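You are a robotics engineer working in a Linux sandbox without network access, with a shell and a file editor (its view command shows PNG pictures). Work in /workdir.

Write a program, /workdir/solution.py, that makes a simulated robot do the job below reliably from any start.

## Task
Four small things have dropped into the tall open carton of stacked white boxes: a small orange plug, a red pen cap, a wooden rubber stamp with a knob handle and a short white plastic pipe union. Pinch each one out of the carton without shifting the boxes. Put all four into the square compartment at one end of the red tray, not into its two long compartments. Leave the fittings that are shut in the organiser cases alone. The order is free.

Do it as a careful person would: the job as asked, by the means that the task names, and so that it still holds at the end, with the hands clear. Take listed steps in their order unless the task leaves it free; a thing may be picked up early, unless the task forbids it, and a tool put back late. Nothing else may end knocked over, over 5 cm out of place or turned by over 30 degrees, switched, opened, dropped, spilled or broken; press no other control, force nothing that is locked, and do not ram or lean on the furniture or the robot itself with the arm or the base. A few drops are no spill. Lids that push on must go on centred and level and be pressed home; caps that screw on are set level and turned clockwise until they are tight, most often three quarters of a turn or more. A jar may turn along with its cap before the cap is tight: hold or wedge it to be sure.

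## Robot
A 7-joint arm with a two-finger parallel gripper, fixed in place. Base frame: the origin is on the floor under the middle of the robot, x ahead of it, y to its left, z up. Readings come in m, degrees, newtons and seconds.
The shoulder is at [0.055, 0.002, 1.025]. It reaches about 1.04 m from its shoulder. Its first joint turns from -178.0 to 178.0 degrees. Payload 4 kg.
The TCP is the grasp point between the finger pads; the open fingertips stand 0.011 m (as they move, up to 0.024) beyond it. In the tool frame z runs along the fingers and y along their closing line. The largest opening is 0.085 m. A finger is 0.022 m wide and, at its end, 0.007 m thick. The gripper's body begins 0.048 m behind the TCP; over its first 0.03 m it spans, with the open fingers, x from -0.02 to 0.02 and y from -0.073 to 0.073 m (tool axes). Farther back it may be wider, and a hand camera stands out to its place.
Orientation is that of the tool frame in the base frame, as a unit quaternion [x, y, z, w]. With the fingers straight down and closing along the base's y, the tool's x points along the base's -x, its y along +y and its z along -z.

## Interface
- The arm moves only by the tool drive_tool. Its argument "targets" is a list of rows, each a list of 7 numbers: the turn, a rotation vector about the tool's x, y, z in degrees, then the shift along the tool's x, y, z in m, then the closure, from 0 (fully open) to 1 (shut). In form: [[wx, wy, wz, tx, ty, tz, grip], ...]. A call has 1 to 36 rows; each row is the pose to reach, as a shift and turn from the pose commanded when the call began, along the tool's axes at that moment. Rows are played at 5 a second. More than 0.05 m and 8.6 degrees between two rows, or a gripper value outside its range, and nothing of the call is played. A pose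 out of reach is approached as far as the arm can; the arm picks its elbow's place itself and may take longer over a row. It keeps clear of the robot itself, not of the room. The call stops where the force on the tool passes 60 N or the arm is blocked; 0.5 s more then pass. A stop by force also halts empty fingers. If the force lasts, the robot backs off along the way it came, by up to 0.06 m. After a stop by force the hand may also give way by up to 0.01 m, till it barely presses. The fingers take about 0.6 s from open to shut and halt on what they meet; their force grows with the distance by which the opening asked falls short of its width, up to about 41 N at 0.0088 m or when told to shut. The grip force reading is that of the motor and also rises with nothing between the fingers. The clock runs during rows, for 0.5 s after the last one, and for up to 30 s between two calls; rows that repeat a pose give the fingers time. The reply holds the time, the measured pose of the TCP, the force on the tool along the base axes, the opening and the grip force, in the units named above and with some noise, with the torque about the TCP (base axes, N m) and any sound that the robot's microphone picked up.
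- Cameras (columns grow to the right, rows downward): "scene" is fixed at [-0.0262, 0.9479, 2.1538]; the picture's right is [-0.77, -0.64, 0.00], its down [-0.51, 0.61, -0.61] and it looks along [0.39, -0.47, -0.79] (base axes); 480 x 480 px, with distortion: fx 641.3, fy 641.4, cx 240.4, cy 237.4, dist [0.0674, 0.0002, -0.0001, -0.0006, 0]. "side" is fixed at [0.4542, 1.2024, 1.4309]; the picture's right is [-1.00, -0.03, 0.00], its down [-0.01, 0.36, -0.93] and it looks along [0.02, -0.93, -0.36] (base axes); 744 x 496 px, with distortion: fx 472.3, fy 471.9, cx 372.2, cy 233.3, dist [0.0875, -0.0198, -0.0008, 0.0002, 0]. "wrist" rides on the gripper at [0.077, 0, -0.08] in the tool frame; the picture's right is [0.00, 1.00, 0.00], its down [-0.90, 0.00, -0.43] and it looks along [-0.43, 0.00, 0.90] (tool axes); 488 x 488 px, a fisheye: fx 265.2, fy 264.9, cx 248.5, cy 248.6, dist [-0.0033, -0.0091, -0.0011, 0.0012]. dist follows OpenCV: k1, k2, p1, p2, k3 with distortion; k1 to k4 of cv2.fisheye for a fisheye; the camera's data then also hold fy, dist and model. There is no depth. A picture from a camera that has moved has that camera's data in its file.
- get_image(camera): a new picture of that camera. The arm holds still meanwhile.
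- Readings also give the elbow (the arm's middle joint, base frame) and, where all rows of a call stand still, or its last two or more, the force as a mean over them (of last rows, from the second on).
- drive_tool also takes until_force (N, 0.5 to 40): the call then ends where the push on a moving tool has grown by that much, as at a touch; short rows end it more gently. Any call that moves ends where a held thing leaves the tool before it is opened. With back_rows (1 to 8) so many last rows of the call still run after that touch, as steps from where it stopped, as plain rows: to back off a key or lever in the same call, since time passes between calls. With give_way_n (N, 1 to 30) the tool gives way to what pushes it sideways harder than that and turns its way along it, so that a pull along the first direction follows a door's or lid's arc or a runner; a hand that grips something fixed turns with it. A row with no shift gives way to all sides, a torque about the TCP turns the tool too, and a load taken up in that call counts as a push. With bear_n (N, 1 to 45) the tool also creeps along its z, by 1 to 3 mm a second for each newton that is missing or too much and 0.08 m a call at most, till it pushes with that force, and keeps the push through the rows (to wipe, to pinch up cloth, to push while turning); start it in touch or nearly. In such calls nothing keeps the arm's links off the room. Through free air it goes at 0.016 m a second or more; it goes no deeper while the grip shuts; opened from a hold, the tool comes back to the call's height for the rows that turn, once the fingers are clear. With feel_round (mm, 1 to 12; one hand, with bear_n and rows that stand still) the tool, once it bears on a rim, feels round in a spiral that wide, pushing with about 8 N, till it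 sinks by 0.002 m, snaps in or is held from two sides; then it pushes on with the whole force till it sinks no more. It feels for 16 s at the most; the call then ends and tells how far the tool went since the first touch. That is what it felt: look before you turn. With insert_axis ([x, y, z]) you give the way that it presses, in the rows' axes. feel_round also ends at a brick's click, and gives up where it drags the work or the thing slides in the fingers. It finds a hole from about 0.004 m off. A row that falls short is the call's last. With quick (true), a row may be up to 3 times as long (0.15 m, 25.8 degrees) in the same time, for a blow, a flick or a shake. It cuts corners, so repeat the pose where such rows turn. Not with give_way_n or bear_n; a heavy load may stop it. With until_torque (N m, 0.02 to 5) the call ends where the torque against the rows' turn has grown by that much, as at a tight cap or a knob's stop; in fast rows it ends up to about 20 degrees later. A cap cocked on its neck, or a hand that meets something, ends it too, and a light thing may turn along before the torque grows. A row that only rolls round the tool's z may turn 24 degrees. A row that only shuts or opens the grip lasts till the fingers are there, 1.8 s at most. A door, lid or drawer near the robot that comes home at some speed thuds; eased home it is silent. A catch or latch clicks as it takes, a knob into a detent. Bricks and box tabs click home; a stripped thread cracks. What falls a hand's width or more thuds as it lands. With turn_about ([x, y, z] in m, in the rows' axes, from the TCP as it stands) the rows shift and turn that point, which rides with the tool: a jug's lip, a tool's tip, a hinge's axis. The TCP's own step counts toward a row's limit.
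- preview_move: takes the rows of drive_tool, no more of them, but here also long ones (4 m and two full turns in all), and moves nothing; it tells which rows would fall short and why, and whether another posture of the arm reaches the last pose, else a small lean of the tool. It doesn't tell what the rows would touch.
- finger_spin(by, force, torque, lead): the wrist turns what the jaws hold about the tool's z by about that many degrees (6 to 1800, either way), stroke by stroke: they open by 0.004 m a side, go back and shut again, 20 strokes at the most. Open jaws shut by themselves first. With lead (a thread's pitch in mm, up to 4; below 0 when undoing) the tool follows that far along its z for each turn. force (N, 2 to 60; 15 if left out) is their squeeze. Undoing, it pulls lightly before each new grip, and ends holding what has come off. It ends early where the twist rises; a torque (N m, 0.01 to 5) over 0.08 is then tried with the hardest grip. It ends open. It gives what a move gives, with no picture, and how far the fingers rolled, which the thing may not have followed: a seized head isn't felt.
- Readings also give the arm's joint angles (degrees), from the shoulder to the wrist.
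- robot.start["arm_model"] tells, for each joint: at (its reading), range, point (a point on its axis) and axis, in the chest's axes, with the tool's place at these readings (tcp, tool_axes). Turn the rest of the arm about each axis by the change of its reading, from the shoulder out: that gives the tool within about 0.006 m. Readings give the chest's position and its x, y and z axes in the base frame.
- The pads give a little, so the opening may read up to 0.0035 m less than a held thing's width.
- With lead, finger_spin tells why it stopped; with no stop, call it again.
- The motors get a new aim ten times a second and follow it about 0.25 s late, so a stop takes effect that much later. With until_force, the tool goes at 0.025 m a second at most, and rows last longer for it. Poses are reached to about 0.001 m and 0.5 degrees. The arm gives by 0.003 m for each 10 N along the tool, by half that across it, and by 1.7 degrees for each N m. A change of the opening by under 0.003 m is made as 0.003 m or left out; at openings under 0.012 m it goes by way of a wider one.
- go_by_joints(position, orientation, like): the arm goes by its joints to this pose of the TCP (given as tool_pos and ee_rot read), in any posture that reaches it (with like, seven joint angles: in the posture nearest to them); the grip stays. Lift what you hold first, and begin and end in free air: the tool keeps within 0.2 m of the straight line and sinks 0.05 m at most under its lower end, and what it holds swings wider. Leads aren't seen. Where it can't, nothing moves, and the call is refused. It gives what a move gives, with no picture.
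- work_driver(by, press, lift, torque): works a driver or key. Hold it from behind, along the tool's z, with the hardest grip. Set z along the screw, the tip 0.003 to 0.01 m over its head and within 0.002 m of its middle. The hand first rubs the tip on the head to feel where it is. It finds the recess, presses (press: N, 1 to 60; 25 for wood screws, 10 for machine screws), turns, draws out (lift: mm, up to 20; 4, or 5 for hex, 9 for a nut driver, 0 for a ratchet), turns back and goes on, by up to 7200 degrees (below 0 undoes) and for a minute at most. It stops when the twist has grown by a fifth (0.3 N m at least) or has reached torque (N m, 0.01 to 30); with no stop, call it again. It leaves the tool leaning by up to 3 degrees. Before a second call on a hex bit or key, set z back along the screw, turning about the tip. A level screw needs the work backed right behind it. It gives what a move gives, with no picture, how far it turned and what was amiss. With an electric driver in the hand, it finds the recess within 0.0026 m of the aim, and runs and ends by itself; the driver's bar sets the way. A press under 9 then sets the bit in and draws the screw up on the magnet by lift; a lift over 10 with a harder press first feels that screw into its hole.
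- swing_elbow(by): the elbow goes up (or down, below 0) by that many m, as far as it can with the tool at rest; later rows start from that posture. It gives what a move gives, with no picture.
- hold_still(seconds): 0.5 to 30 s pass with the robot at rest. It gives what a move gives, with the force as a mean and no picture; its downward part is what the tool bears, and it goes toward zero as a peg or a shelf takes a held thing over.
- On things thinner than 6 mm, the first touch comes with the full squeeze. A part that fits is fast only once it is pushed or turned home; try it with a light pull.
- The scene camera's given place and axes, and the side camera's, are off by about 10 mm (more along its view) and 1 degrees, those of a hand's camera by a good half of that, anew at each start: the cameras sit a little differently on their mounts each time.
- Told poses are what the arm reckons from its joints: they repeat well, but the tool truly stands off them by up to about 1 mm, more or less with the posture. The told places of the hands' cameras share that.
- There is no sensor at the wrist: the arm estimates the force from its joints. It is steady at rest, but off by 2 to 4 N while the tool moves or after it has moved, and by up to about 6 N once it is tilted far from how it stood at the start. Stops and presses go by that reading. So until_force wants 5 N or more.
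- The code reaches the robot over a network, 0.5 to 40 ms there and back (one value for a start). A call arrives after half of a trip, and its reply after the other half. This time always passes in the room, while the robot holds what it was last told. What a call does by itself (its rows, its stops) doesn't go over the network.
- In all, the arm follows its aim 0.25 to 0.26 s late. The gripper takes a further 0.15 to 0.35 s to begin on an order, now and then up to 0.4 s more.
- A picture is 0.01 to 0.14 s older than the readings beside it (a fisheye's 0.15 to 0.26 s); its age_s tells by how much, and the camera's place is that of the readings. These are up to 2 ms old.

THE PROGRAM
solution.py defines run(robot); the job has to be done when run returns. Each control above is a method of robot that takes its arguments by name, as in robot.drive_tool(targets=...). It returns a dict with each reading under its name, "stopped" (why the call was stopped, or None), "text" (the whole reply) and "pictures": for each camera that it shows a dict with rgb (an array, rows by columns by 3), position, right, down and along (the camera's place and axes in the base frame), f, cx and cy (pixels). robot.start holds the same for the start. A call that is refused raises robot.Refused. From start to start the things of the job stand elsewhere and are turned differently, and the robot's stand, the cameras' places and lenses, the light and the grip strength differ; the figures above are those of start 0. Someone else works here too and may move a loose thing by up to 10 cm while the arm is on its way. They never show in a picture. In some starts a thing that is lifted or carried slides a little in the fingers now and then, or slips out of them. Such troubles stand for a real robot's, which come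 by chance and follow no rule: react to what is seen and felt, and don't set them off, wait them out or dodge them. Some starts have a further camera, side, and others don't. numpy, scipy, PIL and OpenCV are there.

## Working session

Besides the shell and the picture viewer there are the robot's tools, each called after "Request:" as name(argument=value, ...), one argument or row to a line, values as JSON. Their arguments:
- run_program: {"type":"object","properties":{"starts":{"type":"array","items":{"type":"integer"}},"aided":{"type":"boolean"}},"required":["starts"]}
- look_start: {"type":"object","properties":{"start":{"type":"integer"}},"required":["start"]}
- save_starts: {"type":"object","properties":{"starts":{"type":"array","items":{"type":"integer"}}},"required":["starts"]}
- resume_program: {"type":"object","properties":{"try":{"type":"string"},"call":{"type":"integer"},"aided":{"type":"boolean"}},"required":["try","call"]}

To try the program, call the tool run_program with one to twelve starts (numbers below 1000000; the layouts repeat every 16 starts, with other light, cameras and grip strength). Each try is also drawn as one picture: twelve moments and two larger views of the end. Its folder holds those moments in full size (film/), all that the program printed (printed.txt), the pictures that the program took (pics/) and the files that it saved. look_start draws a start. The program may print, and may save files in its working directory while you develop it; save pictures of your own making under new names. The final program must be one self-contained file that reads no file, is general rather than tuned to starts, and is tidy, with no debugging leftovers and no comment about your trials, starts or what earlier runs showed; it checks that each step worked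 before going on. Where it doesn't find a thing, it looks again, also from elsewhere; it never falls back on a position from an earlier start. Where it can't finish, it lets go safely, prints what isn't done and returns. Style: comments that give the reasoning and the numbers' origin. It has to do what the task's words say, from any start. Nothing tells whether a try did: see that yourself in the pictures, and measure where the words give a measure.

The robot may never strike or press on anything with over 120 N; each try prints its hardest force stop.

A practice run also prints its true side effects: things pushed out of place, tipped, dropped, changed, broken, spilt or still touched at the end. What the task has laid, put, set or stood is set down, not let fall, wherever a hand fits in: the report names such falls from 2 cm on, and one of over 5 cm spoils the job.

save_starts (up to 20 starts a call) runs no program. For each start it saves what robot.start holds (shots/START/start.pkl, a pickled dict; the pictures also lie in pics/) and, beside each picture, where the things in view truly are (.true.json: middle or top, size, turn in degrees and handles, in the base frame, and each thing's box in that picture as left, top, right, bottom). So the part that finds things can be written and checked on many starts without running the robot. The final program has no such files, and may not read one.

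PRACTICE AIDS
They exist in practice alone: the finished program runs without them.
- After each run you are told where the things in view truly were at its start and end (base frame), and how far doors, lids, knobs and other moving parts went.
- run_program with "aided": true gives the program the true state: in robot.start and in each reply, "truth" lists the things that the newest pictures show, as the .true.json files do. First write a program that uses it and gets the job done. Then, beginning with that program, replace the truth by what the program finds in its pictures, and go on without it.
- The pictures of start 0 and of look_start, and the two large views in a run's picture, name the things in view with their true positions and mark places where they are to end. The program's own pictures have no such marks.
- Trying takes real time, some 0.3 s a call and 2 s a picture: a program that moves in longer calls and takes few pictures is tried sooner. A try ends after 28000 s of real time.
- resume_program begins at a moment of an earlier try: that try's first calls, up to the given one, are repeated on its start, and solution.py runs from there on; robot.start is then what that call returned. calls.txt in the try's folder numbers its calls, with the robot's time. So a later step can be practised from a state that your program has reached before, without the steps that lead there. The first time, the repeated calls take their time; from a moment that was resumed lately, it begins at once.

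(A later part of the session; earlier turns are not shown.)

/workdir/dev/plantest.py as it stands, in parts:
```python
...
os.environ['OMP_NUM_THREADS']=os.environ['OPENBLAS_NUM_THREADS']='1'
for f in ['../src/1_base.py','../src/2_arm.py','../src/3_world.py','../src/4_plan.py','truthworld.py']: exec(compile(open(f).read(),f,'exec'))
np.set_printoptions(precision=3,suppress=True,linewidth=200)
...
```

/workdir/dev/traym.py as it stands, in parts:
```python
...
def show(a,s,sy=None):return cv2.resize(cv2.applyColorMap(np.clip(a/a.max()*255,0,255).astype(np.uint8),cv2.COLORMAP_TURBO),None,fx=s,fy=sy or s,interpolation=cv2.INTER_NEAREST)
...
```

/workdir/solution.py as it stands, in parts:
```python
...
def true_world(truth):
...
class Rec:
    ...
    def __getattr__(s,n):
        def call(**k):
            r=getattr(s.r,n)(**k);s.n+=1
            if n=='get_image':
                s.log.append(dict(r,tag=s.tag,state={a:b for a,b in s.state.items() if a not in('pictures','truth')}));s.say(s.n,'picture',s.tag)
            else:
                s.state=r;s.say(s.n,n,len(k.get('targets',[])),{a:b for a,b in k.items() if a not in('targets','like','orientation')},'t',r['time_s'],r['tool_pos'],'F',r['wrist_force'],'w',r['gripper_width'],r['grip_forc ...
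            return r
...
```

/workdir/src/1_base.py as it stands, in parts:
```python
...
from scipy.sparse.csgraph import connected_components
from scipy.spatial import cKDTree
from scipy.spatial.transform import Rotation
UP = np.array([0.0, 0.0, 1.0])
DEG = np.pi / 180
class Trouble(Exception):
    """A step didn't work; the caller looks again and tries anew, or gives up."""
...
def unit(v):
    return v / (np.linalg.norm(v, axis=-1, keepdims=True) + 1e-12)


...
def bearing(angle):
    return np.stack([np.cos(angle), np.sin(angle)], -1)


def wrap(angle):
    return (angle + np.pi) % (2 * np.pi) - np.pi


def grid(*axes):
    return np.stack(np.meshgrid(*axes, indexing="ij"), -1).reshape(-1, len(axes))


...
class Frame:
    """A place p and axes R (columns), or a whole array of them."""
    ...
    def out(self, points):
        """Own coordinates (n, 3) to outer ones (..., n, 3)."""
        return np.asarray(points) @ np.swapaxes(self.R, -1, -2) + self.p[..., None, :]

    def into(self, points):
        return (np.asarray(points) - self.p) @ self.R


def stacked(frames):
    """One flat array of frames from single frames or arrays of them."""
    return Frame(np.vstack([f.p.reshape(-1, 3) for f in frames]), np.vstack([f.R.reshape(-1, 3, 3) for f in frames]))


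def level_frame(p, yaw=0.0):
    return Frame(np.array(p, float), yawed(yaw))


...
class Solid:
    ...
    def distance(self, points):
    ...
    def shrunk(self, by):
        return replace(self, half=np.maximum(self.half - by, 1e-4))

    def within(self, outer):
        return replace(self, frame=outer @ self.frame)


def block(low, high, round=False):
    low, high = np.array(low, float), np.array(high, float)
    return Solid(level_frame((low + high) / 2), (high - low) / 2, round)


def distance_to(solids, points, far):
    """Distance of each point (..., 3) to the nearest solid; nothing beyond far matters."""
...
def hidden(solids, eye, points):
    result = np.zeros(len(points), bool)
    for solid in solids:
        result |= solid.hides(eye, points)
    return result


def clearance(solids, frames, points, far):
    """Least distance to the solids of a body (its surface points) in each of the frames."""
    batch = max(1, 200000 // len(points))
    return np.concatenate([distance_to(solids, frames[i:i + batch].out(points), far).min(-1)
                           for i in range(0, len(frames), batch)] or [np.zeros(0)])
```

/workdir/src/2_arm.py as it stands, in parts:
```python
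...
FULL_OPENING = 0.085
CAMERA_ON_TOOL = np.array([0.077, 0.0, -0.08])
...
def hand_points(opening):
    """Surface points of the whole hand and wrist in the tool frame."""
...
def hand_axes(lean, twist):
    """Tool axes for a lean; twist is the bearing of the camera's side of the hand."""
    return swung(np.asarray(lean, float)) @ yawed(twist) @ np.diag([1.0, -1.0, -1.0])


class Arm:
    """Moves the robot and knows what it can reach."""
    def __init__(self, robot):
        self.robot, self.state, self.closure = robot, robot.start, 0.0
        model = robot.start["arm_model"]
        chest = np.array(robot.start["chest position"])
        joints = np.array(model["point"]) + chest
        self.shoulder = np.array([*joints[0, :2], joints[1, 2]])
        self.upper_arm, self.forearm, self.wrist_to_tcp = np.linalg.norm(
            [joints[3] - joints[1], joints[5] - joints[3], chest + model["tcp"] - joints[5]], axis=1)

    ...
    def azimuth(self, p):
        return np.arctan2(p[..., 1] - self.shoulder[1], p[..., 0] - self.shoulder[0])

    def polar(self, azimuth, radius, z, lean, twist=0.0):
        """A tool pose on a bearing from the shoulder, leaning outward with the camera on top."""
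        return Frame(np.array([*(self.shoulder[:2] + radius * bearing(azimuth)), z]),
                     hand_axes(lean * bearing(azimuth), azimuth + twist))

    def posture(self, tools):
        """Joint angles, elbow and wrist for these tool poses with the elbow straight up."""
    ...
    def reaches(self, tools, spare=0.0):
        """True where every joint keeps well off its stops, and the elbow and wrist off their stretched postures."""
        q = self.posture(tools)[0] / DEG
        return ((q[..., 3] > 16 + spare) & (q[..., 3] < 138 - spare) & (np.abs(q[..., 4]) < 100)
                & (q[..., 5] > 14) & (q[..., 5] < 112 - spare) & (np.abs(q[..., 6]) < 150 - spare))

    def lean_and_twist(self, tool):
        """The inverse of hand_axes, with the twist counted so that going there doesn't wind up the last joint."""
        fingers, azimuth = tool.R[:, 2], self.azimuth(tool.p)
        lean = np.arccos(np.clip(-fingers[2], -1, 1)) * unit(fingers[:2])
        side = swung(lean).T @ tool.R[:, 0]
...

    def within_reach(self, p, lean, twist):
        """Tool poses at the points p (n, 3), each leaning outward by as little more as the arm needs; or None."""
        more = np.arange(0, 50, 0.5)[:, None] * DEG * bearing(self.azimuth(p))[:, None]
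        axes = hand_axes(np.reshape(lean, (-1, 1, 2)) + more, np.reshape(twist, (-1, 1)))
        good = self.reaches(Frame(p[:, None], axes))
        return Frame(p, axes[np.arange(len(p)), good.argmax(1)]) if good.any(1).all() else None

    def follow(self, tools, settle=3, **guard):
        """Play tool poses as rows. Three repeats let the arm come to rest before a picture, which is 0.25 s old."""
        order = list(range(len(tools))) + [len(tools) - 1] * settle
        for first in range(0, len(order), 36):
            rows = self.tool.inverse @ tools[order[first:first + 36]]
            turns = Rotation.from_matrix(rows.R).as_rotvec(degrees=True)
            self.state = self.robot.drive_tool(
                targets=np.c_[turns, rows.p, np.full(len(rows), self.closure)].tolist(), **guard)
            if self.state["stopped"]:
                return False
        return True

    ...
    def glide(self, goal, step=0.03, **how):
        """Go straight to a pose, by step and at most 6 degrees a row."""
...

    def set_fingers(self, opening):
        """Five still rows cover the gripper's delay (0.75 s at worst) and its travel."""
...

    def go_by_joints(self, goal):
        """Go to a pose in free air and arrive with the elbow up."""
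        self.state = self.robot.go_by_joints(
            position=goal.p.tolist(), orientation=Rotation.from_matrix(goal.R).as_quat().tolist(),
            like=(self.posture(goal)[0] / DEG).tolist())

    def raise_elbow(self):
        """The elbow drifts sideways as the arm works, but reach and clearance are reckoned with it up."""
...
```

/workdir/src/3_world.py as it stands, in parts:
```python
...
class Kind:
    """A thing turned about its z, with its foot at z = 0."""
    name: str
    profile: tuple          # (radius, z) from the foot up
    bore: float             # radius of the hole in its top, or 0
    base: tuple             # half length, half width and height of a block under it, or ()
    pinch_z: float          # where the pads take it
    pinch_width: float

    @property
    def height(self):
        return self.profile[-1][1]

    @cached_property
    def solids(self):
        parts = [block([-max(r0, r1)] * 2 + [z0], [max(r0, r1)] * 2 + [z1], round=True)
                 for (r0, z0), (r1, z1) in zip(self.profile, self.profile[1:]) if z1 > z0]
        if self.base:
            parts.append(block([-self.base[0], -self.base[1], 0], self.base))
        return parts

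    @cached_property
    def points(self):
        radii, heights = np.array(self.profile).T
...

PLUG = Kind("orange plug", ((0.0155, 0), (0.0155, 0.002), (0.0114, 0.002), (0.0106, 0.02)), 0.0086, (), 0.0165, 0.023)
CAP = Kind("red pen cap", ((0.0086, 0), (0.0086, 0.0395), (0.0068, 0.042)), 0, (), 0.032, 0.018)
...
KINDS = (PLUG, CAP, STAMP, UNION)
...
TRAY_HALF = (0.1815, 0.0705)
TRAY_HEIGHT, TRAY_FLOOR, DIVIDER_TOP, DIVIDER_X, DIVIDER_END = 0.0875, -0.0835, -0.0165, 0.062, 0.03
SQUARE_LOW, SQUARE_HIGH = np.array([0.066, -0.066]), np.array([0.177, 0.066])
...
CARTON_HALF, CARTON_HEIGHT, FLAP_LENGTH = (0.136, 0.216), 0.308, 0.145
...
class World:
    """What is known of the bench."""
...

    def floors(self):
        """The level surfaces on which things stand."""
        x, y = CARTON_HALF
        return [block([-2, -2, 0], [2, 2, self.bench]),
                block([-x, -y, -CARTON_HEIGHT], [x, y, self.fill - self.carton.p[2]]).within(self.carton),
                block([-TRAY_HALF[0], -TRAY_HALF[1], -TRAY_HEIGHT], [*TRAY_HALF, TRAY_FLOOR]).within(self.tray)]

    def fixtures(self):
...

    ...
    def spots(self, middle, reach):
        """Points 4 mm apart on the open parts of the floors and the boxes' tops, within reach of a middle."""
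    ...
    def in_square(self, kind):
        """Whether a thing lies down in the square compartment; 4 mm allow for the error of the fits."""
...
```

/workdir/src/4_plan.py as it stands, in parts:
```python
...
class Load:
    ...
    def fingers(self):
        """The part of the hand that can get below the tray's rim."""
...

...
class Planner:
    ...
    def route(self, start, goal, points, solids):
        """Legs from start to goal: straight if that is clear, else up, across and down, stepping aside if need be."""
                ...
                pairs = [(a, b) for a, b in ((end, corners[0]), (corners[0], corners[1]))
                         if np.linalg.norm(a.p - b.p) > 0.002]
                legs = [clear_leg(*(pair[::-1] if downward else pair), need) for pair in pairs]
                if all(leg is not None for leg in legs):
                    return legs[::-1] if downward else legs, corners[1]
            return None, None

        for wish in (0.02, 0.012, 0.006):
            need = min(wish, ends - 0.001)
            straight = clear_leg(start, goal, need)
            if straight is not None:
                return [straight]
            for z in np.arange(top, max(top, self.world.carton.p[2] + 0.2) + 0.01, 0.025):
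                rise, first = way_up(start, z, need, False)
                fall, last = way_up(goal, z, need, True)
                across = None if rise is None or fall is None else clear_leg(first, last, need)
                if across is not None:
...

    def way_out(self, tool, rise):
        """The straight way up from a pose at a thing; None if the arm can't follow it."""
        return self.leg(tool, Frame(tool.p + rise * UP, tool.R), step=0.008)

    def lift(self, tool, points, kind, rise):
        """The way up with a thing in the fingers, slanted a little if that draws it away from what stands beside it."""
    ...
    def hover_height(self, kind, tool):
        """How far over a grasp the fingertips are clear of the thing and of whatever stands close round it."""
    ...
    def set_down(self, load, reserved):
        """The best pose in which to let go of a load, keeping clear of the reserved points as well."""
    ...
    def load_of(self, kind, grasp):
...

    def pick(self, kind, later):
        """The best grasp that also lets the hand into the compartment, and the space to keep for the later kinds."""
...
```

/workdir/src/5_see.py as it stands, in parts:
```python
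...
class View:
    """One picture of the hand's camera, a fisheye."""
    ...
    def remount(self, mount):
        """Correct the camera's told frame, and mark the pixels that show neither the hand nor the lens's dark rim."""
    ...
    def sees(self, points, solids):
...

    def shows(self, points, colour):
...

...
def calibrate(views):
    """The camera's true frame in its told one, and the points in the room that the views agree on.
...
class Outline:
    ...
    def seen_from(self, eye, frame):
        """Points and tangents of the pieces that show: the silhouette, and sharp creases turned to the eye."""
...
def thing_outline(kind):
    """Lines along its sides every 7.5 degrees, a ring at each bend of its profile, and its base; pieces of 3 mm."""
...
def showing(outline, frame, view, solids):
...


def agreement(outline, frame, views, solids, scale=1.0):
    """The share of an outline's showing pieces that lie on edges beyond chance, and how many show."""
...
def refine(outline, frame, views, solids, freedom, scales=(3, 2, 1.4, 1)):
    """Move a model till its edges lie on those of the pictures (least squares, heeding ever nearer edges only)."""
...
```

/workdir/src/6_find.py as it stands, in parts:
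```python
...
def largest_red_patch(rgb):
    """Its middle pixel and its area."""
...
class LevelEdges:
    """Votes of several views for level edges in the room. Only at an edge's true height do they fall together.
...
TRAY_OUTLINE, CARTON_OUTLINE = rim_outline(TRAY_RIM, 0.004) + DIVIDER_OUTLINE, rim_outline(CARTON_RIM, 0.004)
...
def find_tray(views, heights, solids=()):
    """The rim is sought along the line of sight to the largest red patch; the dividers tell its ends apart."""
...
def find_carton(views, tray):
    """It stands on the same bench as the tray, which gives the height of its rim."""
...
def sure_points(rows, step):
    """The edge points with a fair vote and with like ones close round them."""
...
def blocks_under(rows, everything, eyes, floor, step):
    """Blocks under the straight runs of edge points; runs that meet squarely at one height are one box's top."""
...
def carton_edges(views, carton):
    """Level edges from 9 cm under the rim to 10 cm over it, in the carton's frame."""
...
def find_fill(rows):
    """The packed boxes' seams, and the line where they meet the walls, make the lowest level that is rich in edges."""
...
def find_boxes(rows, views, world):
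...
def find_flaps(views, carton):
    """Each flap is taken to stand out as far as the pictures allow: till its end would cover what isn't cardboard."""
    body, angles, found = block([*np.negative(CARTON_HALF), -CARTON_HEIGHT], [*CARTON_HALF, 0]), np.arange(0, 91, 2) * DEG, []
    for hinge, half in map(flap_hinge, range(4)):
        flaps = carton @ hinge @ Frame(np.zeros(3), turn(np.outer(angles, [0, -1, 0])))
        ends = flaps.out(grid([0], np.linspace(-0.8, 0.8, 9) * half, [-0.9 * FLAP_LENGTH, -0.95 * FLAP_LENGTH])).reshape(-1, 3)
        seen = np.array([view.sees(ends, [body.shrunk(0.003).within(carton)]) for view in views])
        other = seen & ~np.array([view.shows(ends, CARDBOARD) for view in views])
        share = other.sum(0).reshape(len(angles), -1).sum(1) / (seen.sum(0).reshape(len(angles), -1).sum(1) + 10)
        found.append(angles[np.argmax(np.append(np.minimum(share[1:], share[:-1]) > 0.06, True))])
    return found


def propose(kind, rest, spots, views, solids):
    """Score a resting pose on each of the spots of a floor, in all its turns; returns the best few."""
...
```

```bash
cd /workdir && python - <<'EOF'
s=open('src/2_arm.py').read()
old=s[s.index("    def within_reach"):s.index("    def follow")]
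s=s.replace(old,'''    def leaned(self, p, lean, twist):
        """Tool poses at the points p (n, 3), each leaning outward by as little more as the arm needs; and which work."""
        more = np.arange(0, 50, 0.5)[:, None] * DEG * bearing(self.azimuth(p))[:, None]
        axes = hand_axes(np.reshape(lean, (-1, 1, 2)) + more, np.reshape(twist, (-1, 1)))
        good = self.reaches(Frame(p[:, None], axes))
        return Frame(p, axes[np.arange(len(p)), good.argmax(1)]), good.any(1)

    def within_reach(self, p, lean, twist):
        tools, good = self.leaned(p, lean, twist)
        return tools if good.all() else None

''')
open('src/2_arm.py','w').write(s)
s=open('src/3_world.py').read()
s=s.replace('''    @cached_property
    def solids(self):
        parts = [block([-max''','''    def middle(self, frame):
        return frame.p + frame.R[:, 2] * self.height / 2

    @cached_property
    def solids(self):
        parts = [block([-max''')
open('src/3_world.py','w').write(s)
s=open('src/4_plan.py').read()
s=s.replace("need = min(wish, ends - 0.001)","need = np.clip(ends - 0.001, 0.001, wish)")
s=s.replace('''    def way_out(self''','''    def vantages(self, target, count, height, spread, points):
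        """Poses at one height that show a target from sides as different as can be, in a short order."""
        arm, world = self.arm, self.world
        x, y, roll = grid(*[np.linspace(-spread, spread, 11)] * 2, np.array([-35, 0, 35]) * DEG).T
        p = np.c_[target[0] + x, target[1] + y, np.full(len(x), height)]
        twist, toward = arm.azimuth(p) + roll, -np.c_[x, y]
        # The camera looks back at the fingers by 25 degrees, and the target belongs a little over the picture's middle.
        lean = 0.7 * unit(toward) * np.arctan2(np.hypot(x, y), height + 0.1 - target[2])[:, None] + 18 * DEG * bearing(twist)
        tools, good = arm.leaned(p, lean, twist)
        eyes = tools.out([CAMERA_ON_TOOL])[:, 0]
        sight = np.einsum("nji,nj->ni", tools.R, unit(target - eyes))
        backward, sideways = np.arctan2(-sight[:, 0], sight[:, 2]), np.arcsin(sight[:, 1])
        good &= (backward > -8 * DEG) & (backward < 36 * DEG) & (np.abs(sideways) < 30 * DEG) & (np.hypot(x, y) <= spread)
        good &= np.linalg.norm((arm.posture(tools)[2] - arm.shoulder)[:, :2], axis=1) > 0.1
        good &= ~hidden([solid.shrunk(0.002) for solid in world.fixtures() if solid.distance(target) > 0], target, eyes)
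        # Of the room little is known, so the hand stays over the ground between the robot, the carton and the tray.
        corners = grid([-1, 1], [-1, 1], [0])
        ground = ConvexHull(np.vstack([world.carton.out(corners * [*CARTON_HALF, 0])[:, :2],
                                       world.tray.out(corners * [*np.add(TRAY_HALF, 0.1), 0])[:, :2],
                                       arm.shoulder[:2] + 0.3 * bearing(np.arange(12) * 30 * DEG)])).equations
        good &= (tools.out(points[::20])[..., :2] @ ground[:, :2].T + ground[:, 2]).max((1, 2)) < 0
        good[good] = clearance(world.obstacles(), tools[good], points[::5], 0.04) > 0.025
        if not good.any():
            return []
        tools, traits = tools[good], np.c_[unit(eyes - target), 0.15 * roll][good]
        chosen = [np.linalg.norm(traits[:, :2], axis=1).argmin()]
        while len(chosen) < min(count, len(tools)):
            chosen.append(cKDTree(traits[chosen]).query(traits)[0].argmax())
        order = [arm.tool]
        while chosen:
            order.append(tools[chosen.pop(np.linalg.norm(tools.p[chosen] - order[-1].p, axis=1).argmin())])
        return order[1:]

    def way_out(self''')
open('src/4_plan.py','w').write(s)
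s=open('src/1_base.py').read()
s=s.replace("from scipy.spatial import cKDTree","from scipy.spatial import ConvexHull, cKDTree")
open('src/1_base.py','w').write(s)
EOF
cat >> src/6_find.py <<'EOF'


SURE = 0.3      # a model in its true place agrees by 0.35 to 0.65, one in a wrong place by 0.25 at most


def judge(kind, frame, views, solids):
    """How well a thing's edges and colour fit at a place, and how many pieces of its outline show there."""
    fit, count = agreement(thing_outline(kind), frame, views, solids)
    body = frame.out((kind.points[::5] - [0, 0, kind.height / 2]) * 0.6 + [0, 0, kind.height / 2])
    alike = np.concatenate([view.shows(body[view.sees(body, solids)], COLOURS[kind]) for view in views])
    return fit * min(1, (alike.sum() + 1) / (0.6 * len(alike) + 1)), count


def settle(kind, frame, views, solids):
    """Refine a thing's place. One view can't tell its height; with several, it may also turn out to lean."""
    outline = thing_outline(kind)
    frame = refine(outline, frame, views, solids, ON_FLOOR if len(views) < 3 else UPRIGHT, (5, 3, 2, 1.4, 1))
    fit = judge(kind, frame, views, solids)[0]
    if len(views) >= 3 and 0.12 < fit < 0.4:
        leaning = refine(outline, frame, views, solids, FREE, (5, 4, 3, 2, 1.4, 1))
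        leaning_fit = judge(kind, leaning, views, solids)[0]
        if leaning_fit > fit + 0.06:
            return leaning, leaning_fit
    return frame, fit


def find_thing(kind, spots, views, solids):
    """The place of a thing on one of the spots, or None. It is sought lying only if it doesn't clearly stand."""
    best, best_fit = None, SURE
    for rest in kind.rests:
        for _, frame in propose(kind, rest, spots, views, solids):
            frame, fit = settle(kind, frame, views, solids)
            if fit > best_fit:
                best, best_fit = frame, fit
        if best_fit > 0.42:
            break
    return best


def find_clutter(views, points, world, shoulder):
    """What stands higher than the tray's rim beside it (by its edges), or near the carton (by its features)."""
    tray, known = world.tray, world.floors()[1:] + world.fixtures()
    rows = sure_points(LevelEdges(views, 0.7).points(tray, np.add(TRAY_HALF, 0.13), np.arange(-0.09, 0.25, 0.003), 0.002), 0.002)

    def foreign(places):
        return ((places[:, 2] > tray.p[2]) & (distance_to(known, places, 0.04) > 0.03)
                & (np.abs(tray.into(places)[:, :2]) > np.add(TRAY_HALF, 0.01)).any(1)
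                & (np.abs(world.carton.into(places)[:, :2]) > np.add(CARTON_HALF, 0.02)).any(1)
                & (np.linalg.norm(places[:, :2] - shoulder[:2], axis=1) > 0.2))

    blocks = blocks_under(rows[foreign(tray.out(rows[:, :3]))], rows, [tray.into(view.frame.p) for view in views],
                          -TRAY_HEIGHT, 0.002)
    points = points[foreign(points) & (distance_to(known, points, 0.2) < 0.15)]
    points = points[np.argsort(-points[:, 2])]
    posts = points[np.unique(points[:, :2] // 0.03, axis=0, return_index=True)[1]]
    return ([solid.within(tray) for solid in blocks]
            + [block([x - 0.015, y - 0.015, world.bench], [x + 0.015, y + 0.015, z], round=True) for x, y, z in posts])
EOF
cat > src/7_job.py <<'EOF'


# ------------------------------------------------------------------------------------------------------ the job

# The first views, taken before anything is known: bearing off the tray's, radius, height over the shoulder, lean, roll.
# They stay close to the robot and a hand's width over anything that the arm could reach into from above.
SWEEP = ((0, 0.36, 0.355, 42, 0), (20, 0.35, 0.38, 52, 0), (40, 0.35, 0.355, 44, 30), (12, 0.42, 0.36, 42, 45),
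         (-12, 0.42, 0.36, 42, -45), (-40, 0.35, 0.355, 44, -30), (-20, 0.35, 0.38, 52, 0))
SQUEEZE = 0.009         # asking for this much less than a thing's width gives the full grip
ROUNDS = 6              # tries for each thing


class Slipped(Trouble):
    """The thing has left the fingers."""


class Job:
    def __init__(self, robot):
        self.robot, self.arm, self.world = robot, Arm(robot), World()
        self.planner = Planner(self.arm, self.world)
        self.mount = level_frame([0, 0, 0])
        self.load = None        # what the fingers hold
        self.origin = None      # the tool's pose where it took that
        self.last_seen = {}     # Kind: where to begin looking for it once it is missing

    # ---------------------------------------------------------------------------------------------- moving

    @property
    def body(self):
        hand = hand_points(round(self.arm.opening, 3))
        return hand if self.load is None else np.vstack([hand, self.load.body])

    def obstacles(self, but=None):
        """The world's obstacles, and the thing in the fingers, which hides part of a picture too."""
        held = [solid.within(self.arm.tool @ self.load.held) for solid in self.load.kind.solids] if self.load else []
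        return self.world.obstacles(but) + held

    def check_load(self):
        """Empty fingers shut on to the opening asked, 9 mm under the thing's width."""
        if self.load and self.arm.opening < self.load.kind.pinch_width - 0.6 * SQUEEZE:
            load, self.load = self.load, None
            self.last_seen[load.kind] = load.kind.middle(self.arm.tool @ load.held)
            raise Slipped(f"the {load.kind.name} slipped")

    def travel(self, poses, **how):
        """Follow poses; False if something stopped the arm."""
        if poses is None:
            raise Trouble("out of the arm's reach")
        return self.arrived(self.arm.travel(poses, **how))

    def arrived(self, whole_way):
        if self.load and not whole_way:
            self.arm.rest(1.0)
        self.check_load()
        return whole_way

    def rise(self, by):
        self.travel(self.planner.way_out(self.arm.tool, by))

    def go(self, goal):
        """Go to a pose in free air by a clear route."""
        solids = self.world.obstacles() + self.world.floors()
        for _ in range(4):
            if clearance(solids, stacked([self.arm.tool]), self.body, 0.01)[0] > 0.004:
                break
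            self.rise(0.03)
        legs = self.planner.route(self.arm.tool, goal, self.body, solids)
        for leg in legs:
            if not self.travel(leg, settle=3 * (leg is legs[-1])):
                raise Trouble(f"the arm was stopped: {self.arm.state['stopped']}")
        self.arm.raise_elbow()
        self.check_load()

    # --------------------------------------------------------------------------------------------- looking

    def look(self):
        picture = self.robot.get_image(camera="wrist")["pictures"]["wrist"]
        return View(picture, self.arm.tool, self.arm.opening, self.mount)

    def tour(self, target, count, height, spread):
        """Pictures of a target from several sides; from higher up if there is no room at that height."""
        views = []
        for higher in (0, 0.07, 0.14):
            for tool in self.planner.vantages(target, count - len(views), height + higher, spread, self.body):
                if self.planner.leg(self.arm.tool, tool) is not None:
                    self.go(tool)
                    views.append(self.look())
            if len(views) >= count:
                break
        return views

    def recalibrate(self, views):
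        self.mount, points = calibrate(views)
        for view in views:
            view.remount(self.mount)
        return points

    def tray_bearing(self):
        """From the scene camera, for a bench about as high as the shoulder. It only has to be good to 15 degrees."""
        picture = self.robot.get_image(camera="scene")["pictures"]["scene"]
        (column, row), area = largest_red_patch(picture["rgb"])
        ray = np.array([column - picture["cx"], row - picture["cy"], picture["f"]]) @ [
            picture["right"], picture["down"], picture["along"]]
        if area < 500 or ray[2] >= 0:
            return 0.0
        return self.arm.azimuth(picture["position"] + ray * (self.arm.shoulder[2] - 0.1 - picture["position"][2]) / ray[2])

    def find_bench(self):
        """Find the tray and the carton roughly, turning further to each side if they aren't in the first views."""
        arm, world, level = self.arm, self.world, self.arm.shoulder[2]
        # Straight up first, then in toward the robot and leaning, as the arm can't hold the hand high and upright.
        arm.glide(Frame(np.array([*arm.tool.p[:2], max(arm.tool.p[2], level + 0.215)]), arm.tool.R), settle=0)
        arm.glide(arm.polar(arm.azimuth(arm.tool.p), 0.34, level + 0.325, 35 * DEG,
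                            np.sign(arm.state["joint angles"][6]) * 90 * DEG), settle=0)
        ahead, views = self.tray_bearing(), []
        for aside in (0, 50, -50):
            poses = [arm.polar(ahead + (aside + off) * DEG, radius, level + z, lean * DEG, roll * DEG)
                     for off, radius, z, lean, roll in SWEEP]
            if not views:
                arm.go_by_joints(poses[0])
            for pose in poses:
                if not self.travel(self.planner.leg(arm.tool, pose)):
                    raise Trouble(f"the arm was stopped: {arm.state['stopped']}")
                arm.raise_elbow()
                views.append(self.look())
            self.recalibrate(views)
            world.tray, tray_fit = find_tray(views, level + np.arange(-0.25, 0.1, 0.005))
            if tray_fit > 0.25:
                world.carton, carton_fit = find_carton(views, world.tray)
                if carton_fit > 0.18:
                    return views
        raise Trouble("the tray and the carton weren't both found")

    def survey(self):
        world, sweep = self.world, self.find_bench()
        # Till they are measured, the flaps count as well out and the boxes as 9 cm higher than the rim.
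        world.flaps, world.fill = [45 * DEG] * 4, world.carton.p[2]
        world.boxes = [block([*np.negative(CARTON_HALF), 0], [*CARTON_HALF, 0.09]).within(world.carton)]
        height = world.carton.p[2] + 0.16
        carton_views = self.tour(world.carton.p, 12, height, 0.28)
        tray_views = self.tour(world.square, 5, height - 0.05, 0.22)
        views = sweep + carton_views + tray_views
        points = self.recalibrate(views)
        world.tray = find_tray(sweep + tray_views, world.tray.p[2] + np.arange(-0.04, 0.04, 0.004))[0]
        world.carton = refine(CARTON_OUTLINE, find_carton(views, world.tray)[0], carton_views, [], UPRIGHT, (1.4, 1))
        world.flaps = find_flaps(views, world.carton)
        edges = carton_edges(carton_views + sweep, world.carton)
        world.fill, world.boxes = world.carton.p[2] + find_fill(edges), []
        # The things' own edges mustn't count as boxes, so they are found first; the rest may stand on the boxes.
        self.find(KINDS, carton_views, world.carton.p, 0.26)
        world.boxes = find_boxes(edges, carton_views + sweep, world)
        self.find([kind for kind in KINDS if kind not in world.things], carton_views, world.carton.p, 0.26)
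        world.clutter = find_clutter(sweep + tray_views, points, world, self.arm.shoulder)

    def find(self, kinds, views, middle, reach):
        for kind in kinds if views else ():
            frame = find_thing(kind, self.world.spots(middle, reach), views, self.obstacles(but=kind))
            if frame is not None:
                self.world.things[kind] = frame

    def review(self, views, kinds=KINDS):
        """Fit anew each thing that the views should show. One that has gone is sought within the 10 cm it may move."""
        world = self.world
        for kind in [kind for kind in kinds if kind in world.things and views]:
            solids = self.obstacles(but=kind)
            if not well_in_view(kind, world.things[kind], views, solids):
                continue
            frame, fit = settle(kind, world.things[kind], views, solids)
            if fit > SURE:
                world.things[kind] = frame
            else:
                self.last_seen[kind] = kind.middle(world.things.pop(kind))
                self.find([kind], views, self.last_seen[kind], 0.12)

    def hunt(self, kind):
        """Look for a missing thing: where it was last, then in the tray, in the carton and on the bench round them."""
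        world, rim = self.world, self.world.carton.p[2]
        places = [(world.tray.out([[x, 0, 0]])[0], 0.2) for x in (0.1, -0.1)]
        places += [(world.carton.out([[0, y, 0]])[0], 0.2) for y in (-0.1, 0.1)]
        places += [(world.tray.out([[x, y, 0]])[0], 0.25) for x in (0.15, -0.15) for y in (0.2, -0.2)]
        if kind in self.last_seen:
            start = self.last_seen[kind]
            floor = rim if (np.abs(world.carton.into(start)[:2]) < CARTON_HALF).all() else world.tray.p[2]
            places.sort(key=lambda place: np.linalg.norm((place[0] - start)[:2]) + (place[1] > 0.2))
            places.insert(0, (np.append(start[:2], floor), 0.2))
        for middle, reach in places:
            views = self.tour(middle, 4, middle[2] + (0.14 if middle[2] == rim else 0.18), 0.16)
            self.review(views)
            self.find([other for other in KINDS if other not in world.things
                       and not (self.load and self.load.kind is other)], views, middle, reach)
            if kind in world.things:
                return
        raise Trouble(f"the {kind.name} wasn't found")

    def review_tray(self, view):
        """The tray is loose too. What stands in it moves with it."""
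        world, solids = self.world, self.obstacles()
        solids = [solid for solid in solids if solid.frame.p[2] + solid.half[2] > world.tray.p[2] + 0.002]
        tray, fit = best_fit(TRAY_OUTLINE, [world.tray], [view], solids, ON_FLOOR)
        if fit < 0.25:
            views = [view] + self.tour(world.tray.p, 3, world.tray.p[2] + 0.25, 0.16)
            tray, fit = find_tray(views, world.tray.p[2:])
            if fit < 0.25:
                raise Trouble("the tray isn't to be seen")
        if np.abs(tray.out(TRAY_OUTLINE.points) - world.tray.out(TRAY_OUTLINE.points)).max() > 0.004:
            for kind, frame in world.things.items():
                if (np.abs(world.tray.into(kind.middle(frame))[:2]) < TRAY_HALF).all():
                    world.things[kind] = tray @ world.tray.inverse @ frame
        world.tray = tray

    # ------------------------------------------------------------------------------------------- handling

    def shift_since(self, kind, before):
        """How a thing's middle has moved, and how far its ends have."""
        if kind not in self.world.things:
            raise Trouble(f"the {kind.name} has gone from its place")
        now, ends = self.world.things[kind], [[0, 0, 0], [0, 0, kind.height]] + [kind.base] * bool(kind.base)
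        return kind.middle(now) - kind.middle(before), np.linalg.norm(now.out(ends) - before.out(ends), axis=1).max()

    def close_in(self, kind, later):
        """Bring the open fingers round a thing, looking over it and again down there, for it may be moved meanwhile."""
        arm, planner = self.arm, self.planner
        for _ in range(4):
            grasp, reserved = planner.pick(kind, later)
            planned, hover = self.world.things[kind], planner.hover_height(kind, grasp.tool)
            if arm.opening > grasp.opening:
                arm.set_fingers(grasp.opening)
            self.go(planner.way_out(grasp.tool, hover)[-1])
            if abs(arm.opening - grasp.opening) > 0.002:
                arm.set_fingers(grasp.opening)
            self.review([self.look()])
            shift, most = self.shift_since(kind, planned)
            if most > 0.004:
                continue
            planned = self.world.things[kind]
            if not self.travel(planner.leg(arm.tool, Frame(grasp.tool.p + shift, grasp.tool.R), 0.008), until_force=8):
                self.rise(hover)
                self.last_seen[kind] = kind.middle(self.world.things.pop(kind))
                raise Trouble(f"the hand touched something on its way down to the {kind.name}")
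            self.review([self.look()], [kind])
            if kind in self.world.things and self.shift_since(kind, planned)[1] < 0.005:
                return replace(grasp, tool=arm.tool), reserved
            self.rise(hover)
            self.review([self.look()])
            self.shift_since(kind, planned)
        raise Trouble(f"the {kind.name} doesn't stay put")

    def pinch(self, kind, grasp):
        arm, planner = self.arm, self.planner
        load, hover = planner.load_of(kind, grasp), planner.hover_height(kind, grasp.tool)
        self.last_seen[kind] = kind.middle(self.world.things.pop(kind))
        arm.set_fingers(kind.pinch_width - SQUEEZE)
        if not kind.pinch_width - 0.5 * SQUEEZE < arm.opening < grasp.width + 0.004:
            arm.set_fingers(grasp.opening)
            self.rise(hover)
            raise Trouble(f"the fingers didn't shut on the {kind.name}")
        self.load, self.origin = load, grasp.tool
        if not self.travel(planner.lift(arm.tool, self.body, kind, hover), settle=0):
            raise Trouble(f"the {kind.name} caught on something")

    def lower(self, place):
        """Lower the load till it touches, at last by 1 mm a row; False if something stops it well short of that."""
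        arm = self.arm
        if not self.travel(self.planner.leg(arm.tool, Frame(place.p + 0.012 * UP, place.R), 0.008), until_force=10, settle=0):
            return arm.tool.p[2] < place.p[2] + 0.015
        self.arrived(arm.glide(Frame(place.p - 0.01 * UP, place.R), step=0.001, until_force=5, settle=0))
        return True

    def release(self):
        load, self.load = self.load, None
        self.world.things[load.kind] = resting(load.kind, self.arm.tool @ load.held)
        self.arm.set_fingers(load.release)
        self.rise(TRAY_HEIGHT + 0.05)

    def deliver(self, reserved):
        """Carry the load over the compartment, see that all is still as it was, and set it down."""
        planner, kind = self.planner, self.load.kind
        place = planner.set_down(self.load, reserved).tool
        for _ in range(3):
            self.go(planner.way_out(place, TRAY_HEIGHT + 0.05)[-1])
            view, placed = self.look(), [other for other in KINDS if self.world.in_square(other)]
            self.review_tray(view)
            self.review([view], placed)
            for other in placed:
                if other not in self.world.things:
                    self.hunt(other)
            place = planner.set_down(self.load, reserved).tool
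            self.go(planner.way_out(place, TRAY_HEIGHT + 0.02)[-1])
            if self.lower(place):
                self.release()
                self.review([self.look()])
                return
            self.rise(TRAY_HEIGHT)
        raise Trouble(f"the {kind.name} doesn't go down into the compartment")

    def put_back(self):
        """The place that a load came from is known to bear it and to have room for the hand."""
        self.go(self.planner.way_out(self.origin, 0.12)[-1])
        self.lower(self.origin)
        self.release()

    def transfer(self, kind, later):
        if kind not in self.world.things:
            self.hunt(kind)
        if not self.world.in_square(kind):
            grasp, reserved = self.close_in(kind, [other for other in later if other in self.world.things])
            self.pinch(kind, grasp)
            self.deliver(reserved)

    def recover(self):
        """After a trouble: empty hand, clear of everything."""
        try:
            if self.load:
                self.put_back()
        except Slipped:
            pass
        self.arm.rest(1.5)
        if self.arm.tool.p[2] < self.world.tray.p[2] + 0.03:
            self.rise(self.world.tray.p[2] + 0.05 - self.arm.tool.p[2])

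    def open_hand(self):
        """Open fingers hide least of a picture."""
        near = clearance(self.world.obstacles(), stacked([self.arm.tool]), hand_points(FULL_OPENING), 0.02)[0] < 0.01
        if self.load is None and self.arm.opening < FULL_OPENING - 0.005 and not near:
            self.arm.set_fingers(FULL_OPENING)

    def undone(self):
        return [kind for kind in KINDS if not self.world.in_square(kind)]

    def work(self):
        """Each thing gets its turns, the least tried first. The job is done only when a last look says so."""
        self.survey()
        tries, checked = dict.fromkeys(KINDS, 0), False
        while True:
            waiting = [kind for kind in self.undone() if tries[kind] < ROUNDS]
            if not waiting and checked:
                return
            checked = not waiting
            try:
                if waiting:
                    # A missing thing comes first, as it may lie in the way of the others.
                    kind = min(waiting, key=lambda kind: (kind in self.world.things or tries[kind] > 2, tries[kind] // 3))
                    tries[kind] += 1
                    self.transfer(kind, [other for other in waiting if other is not kind])
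                else:
                    self.review(self.tour(self.world.square, 3, self.world.tray.p[2] + 0.16, 0.1))
            except Trouble as trouble:
                print(f"{trouble}; looking again")
                self.recover()


def run(robot):
    job = Job(robot)
    try:
        job.work()
    except (Trouble, robot.Refused) as trouble:
        print(f"Giving up: {trouble}")
    left = job.undone()
    print("Not in the square compartment: " + ", ".join(kind.name for kind in left) if left
          else "All four things are in the square compartment.")
EOF
python - <<'EOF'
s=open('/workdir/src/7_job.py').read()
s=s.replace('''        views = []
        for higher in (0, 0.07, 0.14):
''','''        views = []
        for higher in (0, 0.07, 0.14):
            self.open_hand()
''').replace('''                    self.go(tool)
''','''                    self.go(tool)
                    self.open_hand()
''').replace('''        for higher in (0, 0.07, 0.14):
            self.open_hand()
''','''        for higher in (0, 0.07, 0.14):
''').replace("self.planner.vantages(target, count - len(views), height + higher, spread, self.body)","self.planner.vantages(target, count - len(views), height + higher, spread, body)").replace('''        views = []
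        for higher''','''        views, body = [], self.body if self.load else hand_points(FULL_OPENING)
        for higher''')
open('/workdir/src/7_job.py','w').write(s)
s=open('/workdir/src/2_arm.py').read()
s=s.replace('''    def go_by_joints''','''    def rest(self, seconds):
        self.state = self.robot.hold_still(seconds=seconds)

    def go_by_joints''')
open('/workdir/src/2_arm.py','w').write(s)
s=open('/workdir/src/3_world.py').read()
s=s.replace('''    def floors(self):''','''    @property
    def square(self):
        """The middle of the square compartment, half way down."""
        return self.tray.out([[*(SQUARE_LOW + SQUARE_HIGH) / 2, TRAY_FLOOR / 2]])[0]

    def floors(self):''')
s=s.replace('''PLUG = Kind(''','''def resting(kind, frame):
    """The nearest frame in which a thing that is let go lies flat, on the floor that it touches now."""
    ups = [rest.R[2] * [sx, sy, 1] for rest in kind.rests for sx, sy in ((1, 1), (-1, -1))]
    if not kind.base:
        ups = [np.append(np.hypot(*up[:2]) * unit(frame.R[2, :2]), up[2]) for up in ups]
    axes = Rotation.align_vectors([UP], [frame.R @ max(ups, key=lambda up: up @ frame.R[2])])[0].as_matrix() @ frame.R
    low = frame.out(kind.points)[:, 2].min() - (kind.points @ axes[2]).min()
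    return Frame(np.append((kind.middle(frame) - axes[:, 2] * kind.height / 2)[:2], low), axes)


PLUG = Kind(''',1)
open('/workdir/src/3_world.py','w').write(s)
s=open('/workdir/src/6_find.py').read()
s=s.replace('''def settle(''','''def well_in_view(kind, frame, views, solids):
    """Whether half of a thing's outline would show in one of the views."""
    outline = thing_outline(kind)
    return any(len(showing(outline, frame, view, solids)[0]) > 0.5 * len(outline.seen_from(view.frame.p, frame)[0])
               for view in views)


def settle(''')
s=s.replace('''    """How well a thing's edges and colour fit at a place, and how many pieces of its outline show there."""
    fit, count = agreement(thing_outline(kind), frame, views, solids)
''','''    """How well a thing's edges and colour fit at a place."""
    fit = agreement(thing_outline(kind), frame, views, solids)[0]
''').replace("(0.6 * len(alike) + 1)), count","(0.6 * len(alike) + 1))").replace("judge(kind, frame, views, solids)[0]","judge(kind, frame, views, solids)").replace("judge(kind, leaning, views, solids)[0]","judge(kind, leaning, views, solids)")
s=s.replace("best, best_fit = None, SURE","best, most = None, SURE").replace("if fit > best_fit:\n                best, best_fit = frame, fit\n        if best_fit > 0.42","if fit > most:\n                best, most = frame, fit\n        if most > 0.42")
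open('/workdir/src/6_find.py','w').write(s)
EOF
cat > dev/tail.py <<'EOF'


import pickle, time, sys, traceback
_run = run
class Rec:
    def __init__(s,robot):
        s.r=robot;s.start=robot.start;s.Refused=robot.Refused;s.log=[];s.state=robot.start;s.f=open('log.txt','w');s.n=0;s.job=None;s.t0=time.time()
    def say(s,*a): print(*a,file=s.f,flush=True)
    def __getattr__(s,n):
        def call(**k):
            r=getattr(s.r,n)(**k);s.n+=1;tag=[f.name for f in traceback.extract_stack()[:-1] if hasattr(Job,f.name) and f.name not in('work','look','travel','transfer')]
            if n=='get_image':
                s.log.append(dict(r,tag=' '.join(tag),call=s.n,world=snap(s.job),state={a:b for a,b in s.state.items() if a not in('pictures','truth')}));s.say(s.n,'picture',len(s.log)-1,*tag)
            else:
                s.state=r;s.say(s.n,*tag,n,len(k.get('targets',[])),k.get('until_force',''),'t',r['time_s'],r['tool_pos'],'F',r['wrist_force'],'w',r['gripper_width'],r['grip_force'],'q',np.round(r['joint angles']).astype(int).tolist(),r['stopped'] or '',*[l for l in r['text'].split('\n') if ':' not in l[:16] or 'sound' in l][1:2])
            return r
        return call
def snap(j):
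    w=j.world;F=lambda f:None if f is None else (f.p,f.R)
    return dict(mount=F(j.mount),tray=F(w.tray),carton=F(w.carton),flaps=list(w.flaps),fill=w.fill,boxes=[(F(b.frame),b.half,b.round) for b in w.boxes],clutter=[(F(b.frame),b.half,b.round) for b in w.clutter],things={k.name:F(f) for k,f in w.things.items()},load=j.load and (j.load.kind.name,F(j.load.held),j.load.width))
def run(robot):
    np.set_printoptions(precision=4,suppress=True,linewidth=200)
    rec=Rec(robot);G=globals();init=Job.__init__
    def _init(s,r): init(s,r);rec.job=s
    Job.__init__=_init
    def trace(owner,name,show):
        f=owner[name] if isinstance(owner,dict) else getattr(owner,name)
        def g(*a,**k):
            t=time.time();r=f(*a,**k);rec.say('     ',name,show(a,r),'%.1fs'%(time.time()-t));return r
        owner.__setitem__(name,g) if isinstance(owner,dict) else setattr(owner,name,g)
    trace(G,'settle',lambda a,r:f'{a[0].name} {len(a[2])}v {a[0].middle(r[0])} up {r[0].R[2,2]:.2f} moved {np.linalg.norm(a[0].middle(r[0])-a[0].middle(a[1]))*1000:.1f} fit {r[1]:.2f}')
    trace(G,'find_thing',lambda a,r:f'{a[0].name} {r is not None}')
    trace(G,'best_fit',lambda a,r:f'{r[0] and r[0].p} {r[1]:.2f}')
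    trace(G,'calibrate',lambda a,r:f'{r[0].p} {len(r[1])}')
    trace(G,'find_clutter',lambda a,r:len(r));trace(G,'find_boxes',lambda a,r:len(r));trace(G,'find_flaps',lambda a,r:np.degrees(r));trace(G,'find_fill',lambda a,r:r)
    L=lambda p,m:'lean %d twist %d room %.1f'%(round(np.linalg.norm(p.arm.lean_and_twist(m.tool)[0])/DEG),round(wrap(p.arm.lean_and_twist(m.tool)[1]-p.arm.azimuth(m.tool.p))/DEG),float(m.room)*1000)
    trace(Planner,'pick',lambda a,r:a[1].name+' '+L(a[0],r[0]))
    sd=Planner.set_down
    def _sd(s,*a):
        r=sd(s,*a)
        if sys._getframe(1).f_code.co_name!='pick':rec.say('      set_down',L(s,r),r.tool.p)
        return r
    Planner.set_down=_sd
    G['print']=lambda *a,**k:(__import__('builtins').print(*a,**k),None if k else rec.say('##',*a))
    try: _run(rec)
    finally:
        pickle.dump(dict(log=rec.log,start=robot.start,world=snap(rec.job)),open('log.pkl','wb'));rec.say('real',time.time()-rec.t0,'cpu',time.process_time())
EOF
cat > dev/build.sh <<'EOF'
#!/bin/sh
cd /workdir; cat src/[1-9]*.py > solution.py; [ "$1" = final ] || cat dev/tail.py >> solution.py
python -m py_compile solution.py && wc -l solution.py
EOF
chmod +x dev/build.sh; dev/build.sh; python -m pyflakes solution.py 2>&1 | head
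cd dev; cat > t1.py <<'EOF'
from lib import *
for s in (0,2,5,7,9,11):
    class R:start=pickle.load(open(f'../shots/{s}/start.pkl','rb'))
    j=Job(R);w=j.world;tw=true_world(json.load(open(f'../shots/{s}/pics/000_scene.true.json'))['things']);w.tray,w.carton=tw.tray,tw.carton
    w.flaps, w.fill = [45 * DEG] * 4, w.carton.p[2];w.boxes = [block([*np.negative(CARTON_HALF), 0], [*CARTON_HALF, 0.09]).within(w.carton)]
    ps=[j.arm.polar(o*DEG,r,1.025+z,l*DEG,ro*DEG) for o,r,z,l,ro in SWEEP];print(j.arm.reaches(stacked(ps)).all(),all(j.planner.leg(a,b) is not None for a,b in zip(ps,ps[1:])))
    for tg,n,h,sp in((w.carton.p,12,1.35,.28),(w.square,5,1.3,.22),(w.square,3,1.13,.1)):
        t=time.time();V=j.planner.vantages(tg,n,h,sp,hand_points(.085));print(s,round(time.time()-t,1),[(*((v.out([CAMERA_ON_TOOL])[0]-tg)@w.carton.R*100).round().astype(int)[:2].tolist(),round(np.linalg.norm(j.arm.lean_and_twist(v)[0])/DEG)) for v in V])
EOF
python t1.py
```

```text
1885 solution.py
python3.13: No module named pyflakes
True True
0 0.0 [(31, 12, 39), (27, -3, 46), (21, -14, 43), (13, -20, 47), (3, -33, 40), (-3, -13, 44), (4, -1, 33), (6, -11, 29), (15, 1, 40), (10, 8, 33), (2, 6, 35), (10, 18, 37)]
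0 0.0 [(20, 7, 34), (18, -2, 30), (5, 0, 37), (5, 10, 36), (15, -16, 34)]
0 0.0 [(9, -1, 29), (1, 0, 24), (7, -12, 21)]
True True
2 0.0 [(-2, -33, 39), (11, -28, 36), (5, -17, 41), (19, -15, 48), (10, -7, 35), (3, 0, 29), (4, 9, 31), (10, 17, 34), (18, 13, 28), (16, 2, 41), (32, 8, 39), (-6, -12, 41)]
2 0.0 [(17, 3, 31), (15, 13, 30), (3, 0, 35), (19, -13, 25), (-1, 22, 47)]
2 0.0 [(6, -13, 19), (0, -1, 24), (-7, 9, 24)]
True True
5 0.0 [(7, -28, 51), (16, -25, 36), (6, -17, 35), (0, -15, 40), (-10, -16, 39), (-24, -21, 41), (-3, -29, 50), (17, -12, 46), (8, -8, 49), (-4, -4, 43), (-17, -5, 40), (-12, -6, 47)]
5 0.0 [(16, -10, 10), (0, 0, 22), (3, -27, 20), (-26, -1, 22), (-21, 20, 12)]
5 0.0 [(14, -8, 11), (0, 0, 23), (1, 17, 5)]
True True
7 0.0 [(-4, -30, 50), (6, -26, 43), (16, -25, 38), (0, -15, 40), (-10, -16, 38), (-5, -17, 41), (-19, -8, 45), (-25, -22, 40), (-4, -5, 47), (4, -10, 44), (8, -9, 52), (16, -12, 49)]
7 0.0 [(-1, 0, 22), (15, -7, 19), (10, -25, 18), (-28, 5, 14), (-11, 21, 17)]
7 0.0 [(14, -7, 13), (-1, 0, 23), (10, 13, 5)]
True True
9 0.0 [(23, -18, 51), (13, -10, 41), (7, -17, 39), (-1, -31, 31), (-6, -14, 37), (2, -3, 29), (6, 3, 28), (13, 1, 32), (27, 7, 37), (25, -7, 48), (18, 16, 29), (7, 12, 37)]
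9 0.0 [(23, -6, 29), (13, 9, 33), (12, 22, 26), (0, 0, 22), (-10, 17, 21)]
9 0.0 [(0, 0, 23), (-17, 2, 7), (-10, -13, 6)]
True True
11 0.0 [(31, 12, 36), (20, -3, 44), (13, 1, 33), (3, -3, 35), (11, 8, 35), (18, 15, 34), (13, -10, 41), (7, -17, 39), (-1, -21, 35), (-6, -18, 53), (3, -35, 33), (23, -18, 51)]
11 0.0 [(21, 3, 35), (13, 8, 28), (7, -9, 36), (3, -1, 41), (16, -20, 26)]
11 0.0 [(7, -6, 26), (0, -1, 24), (1, -15, 22)]
```

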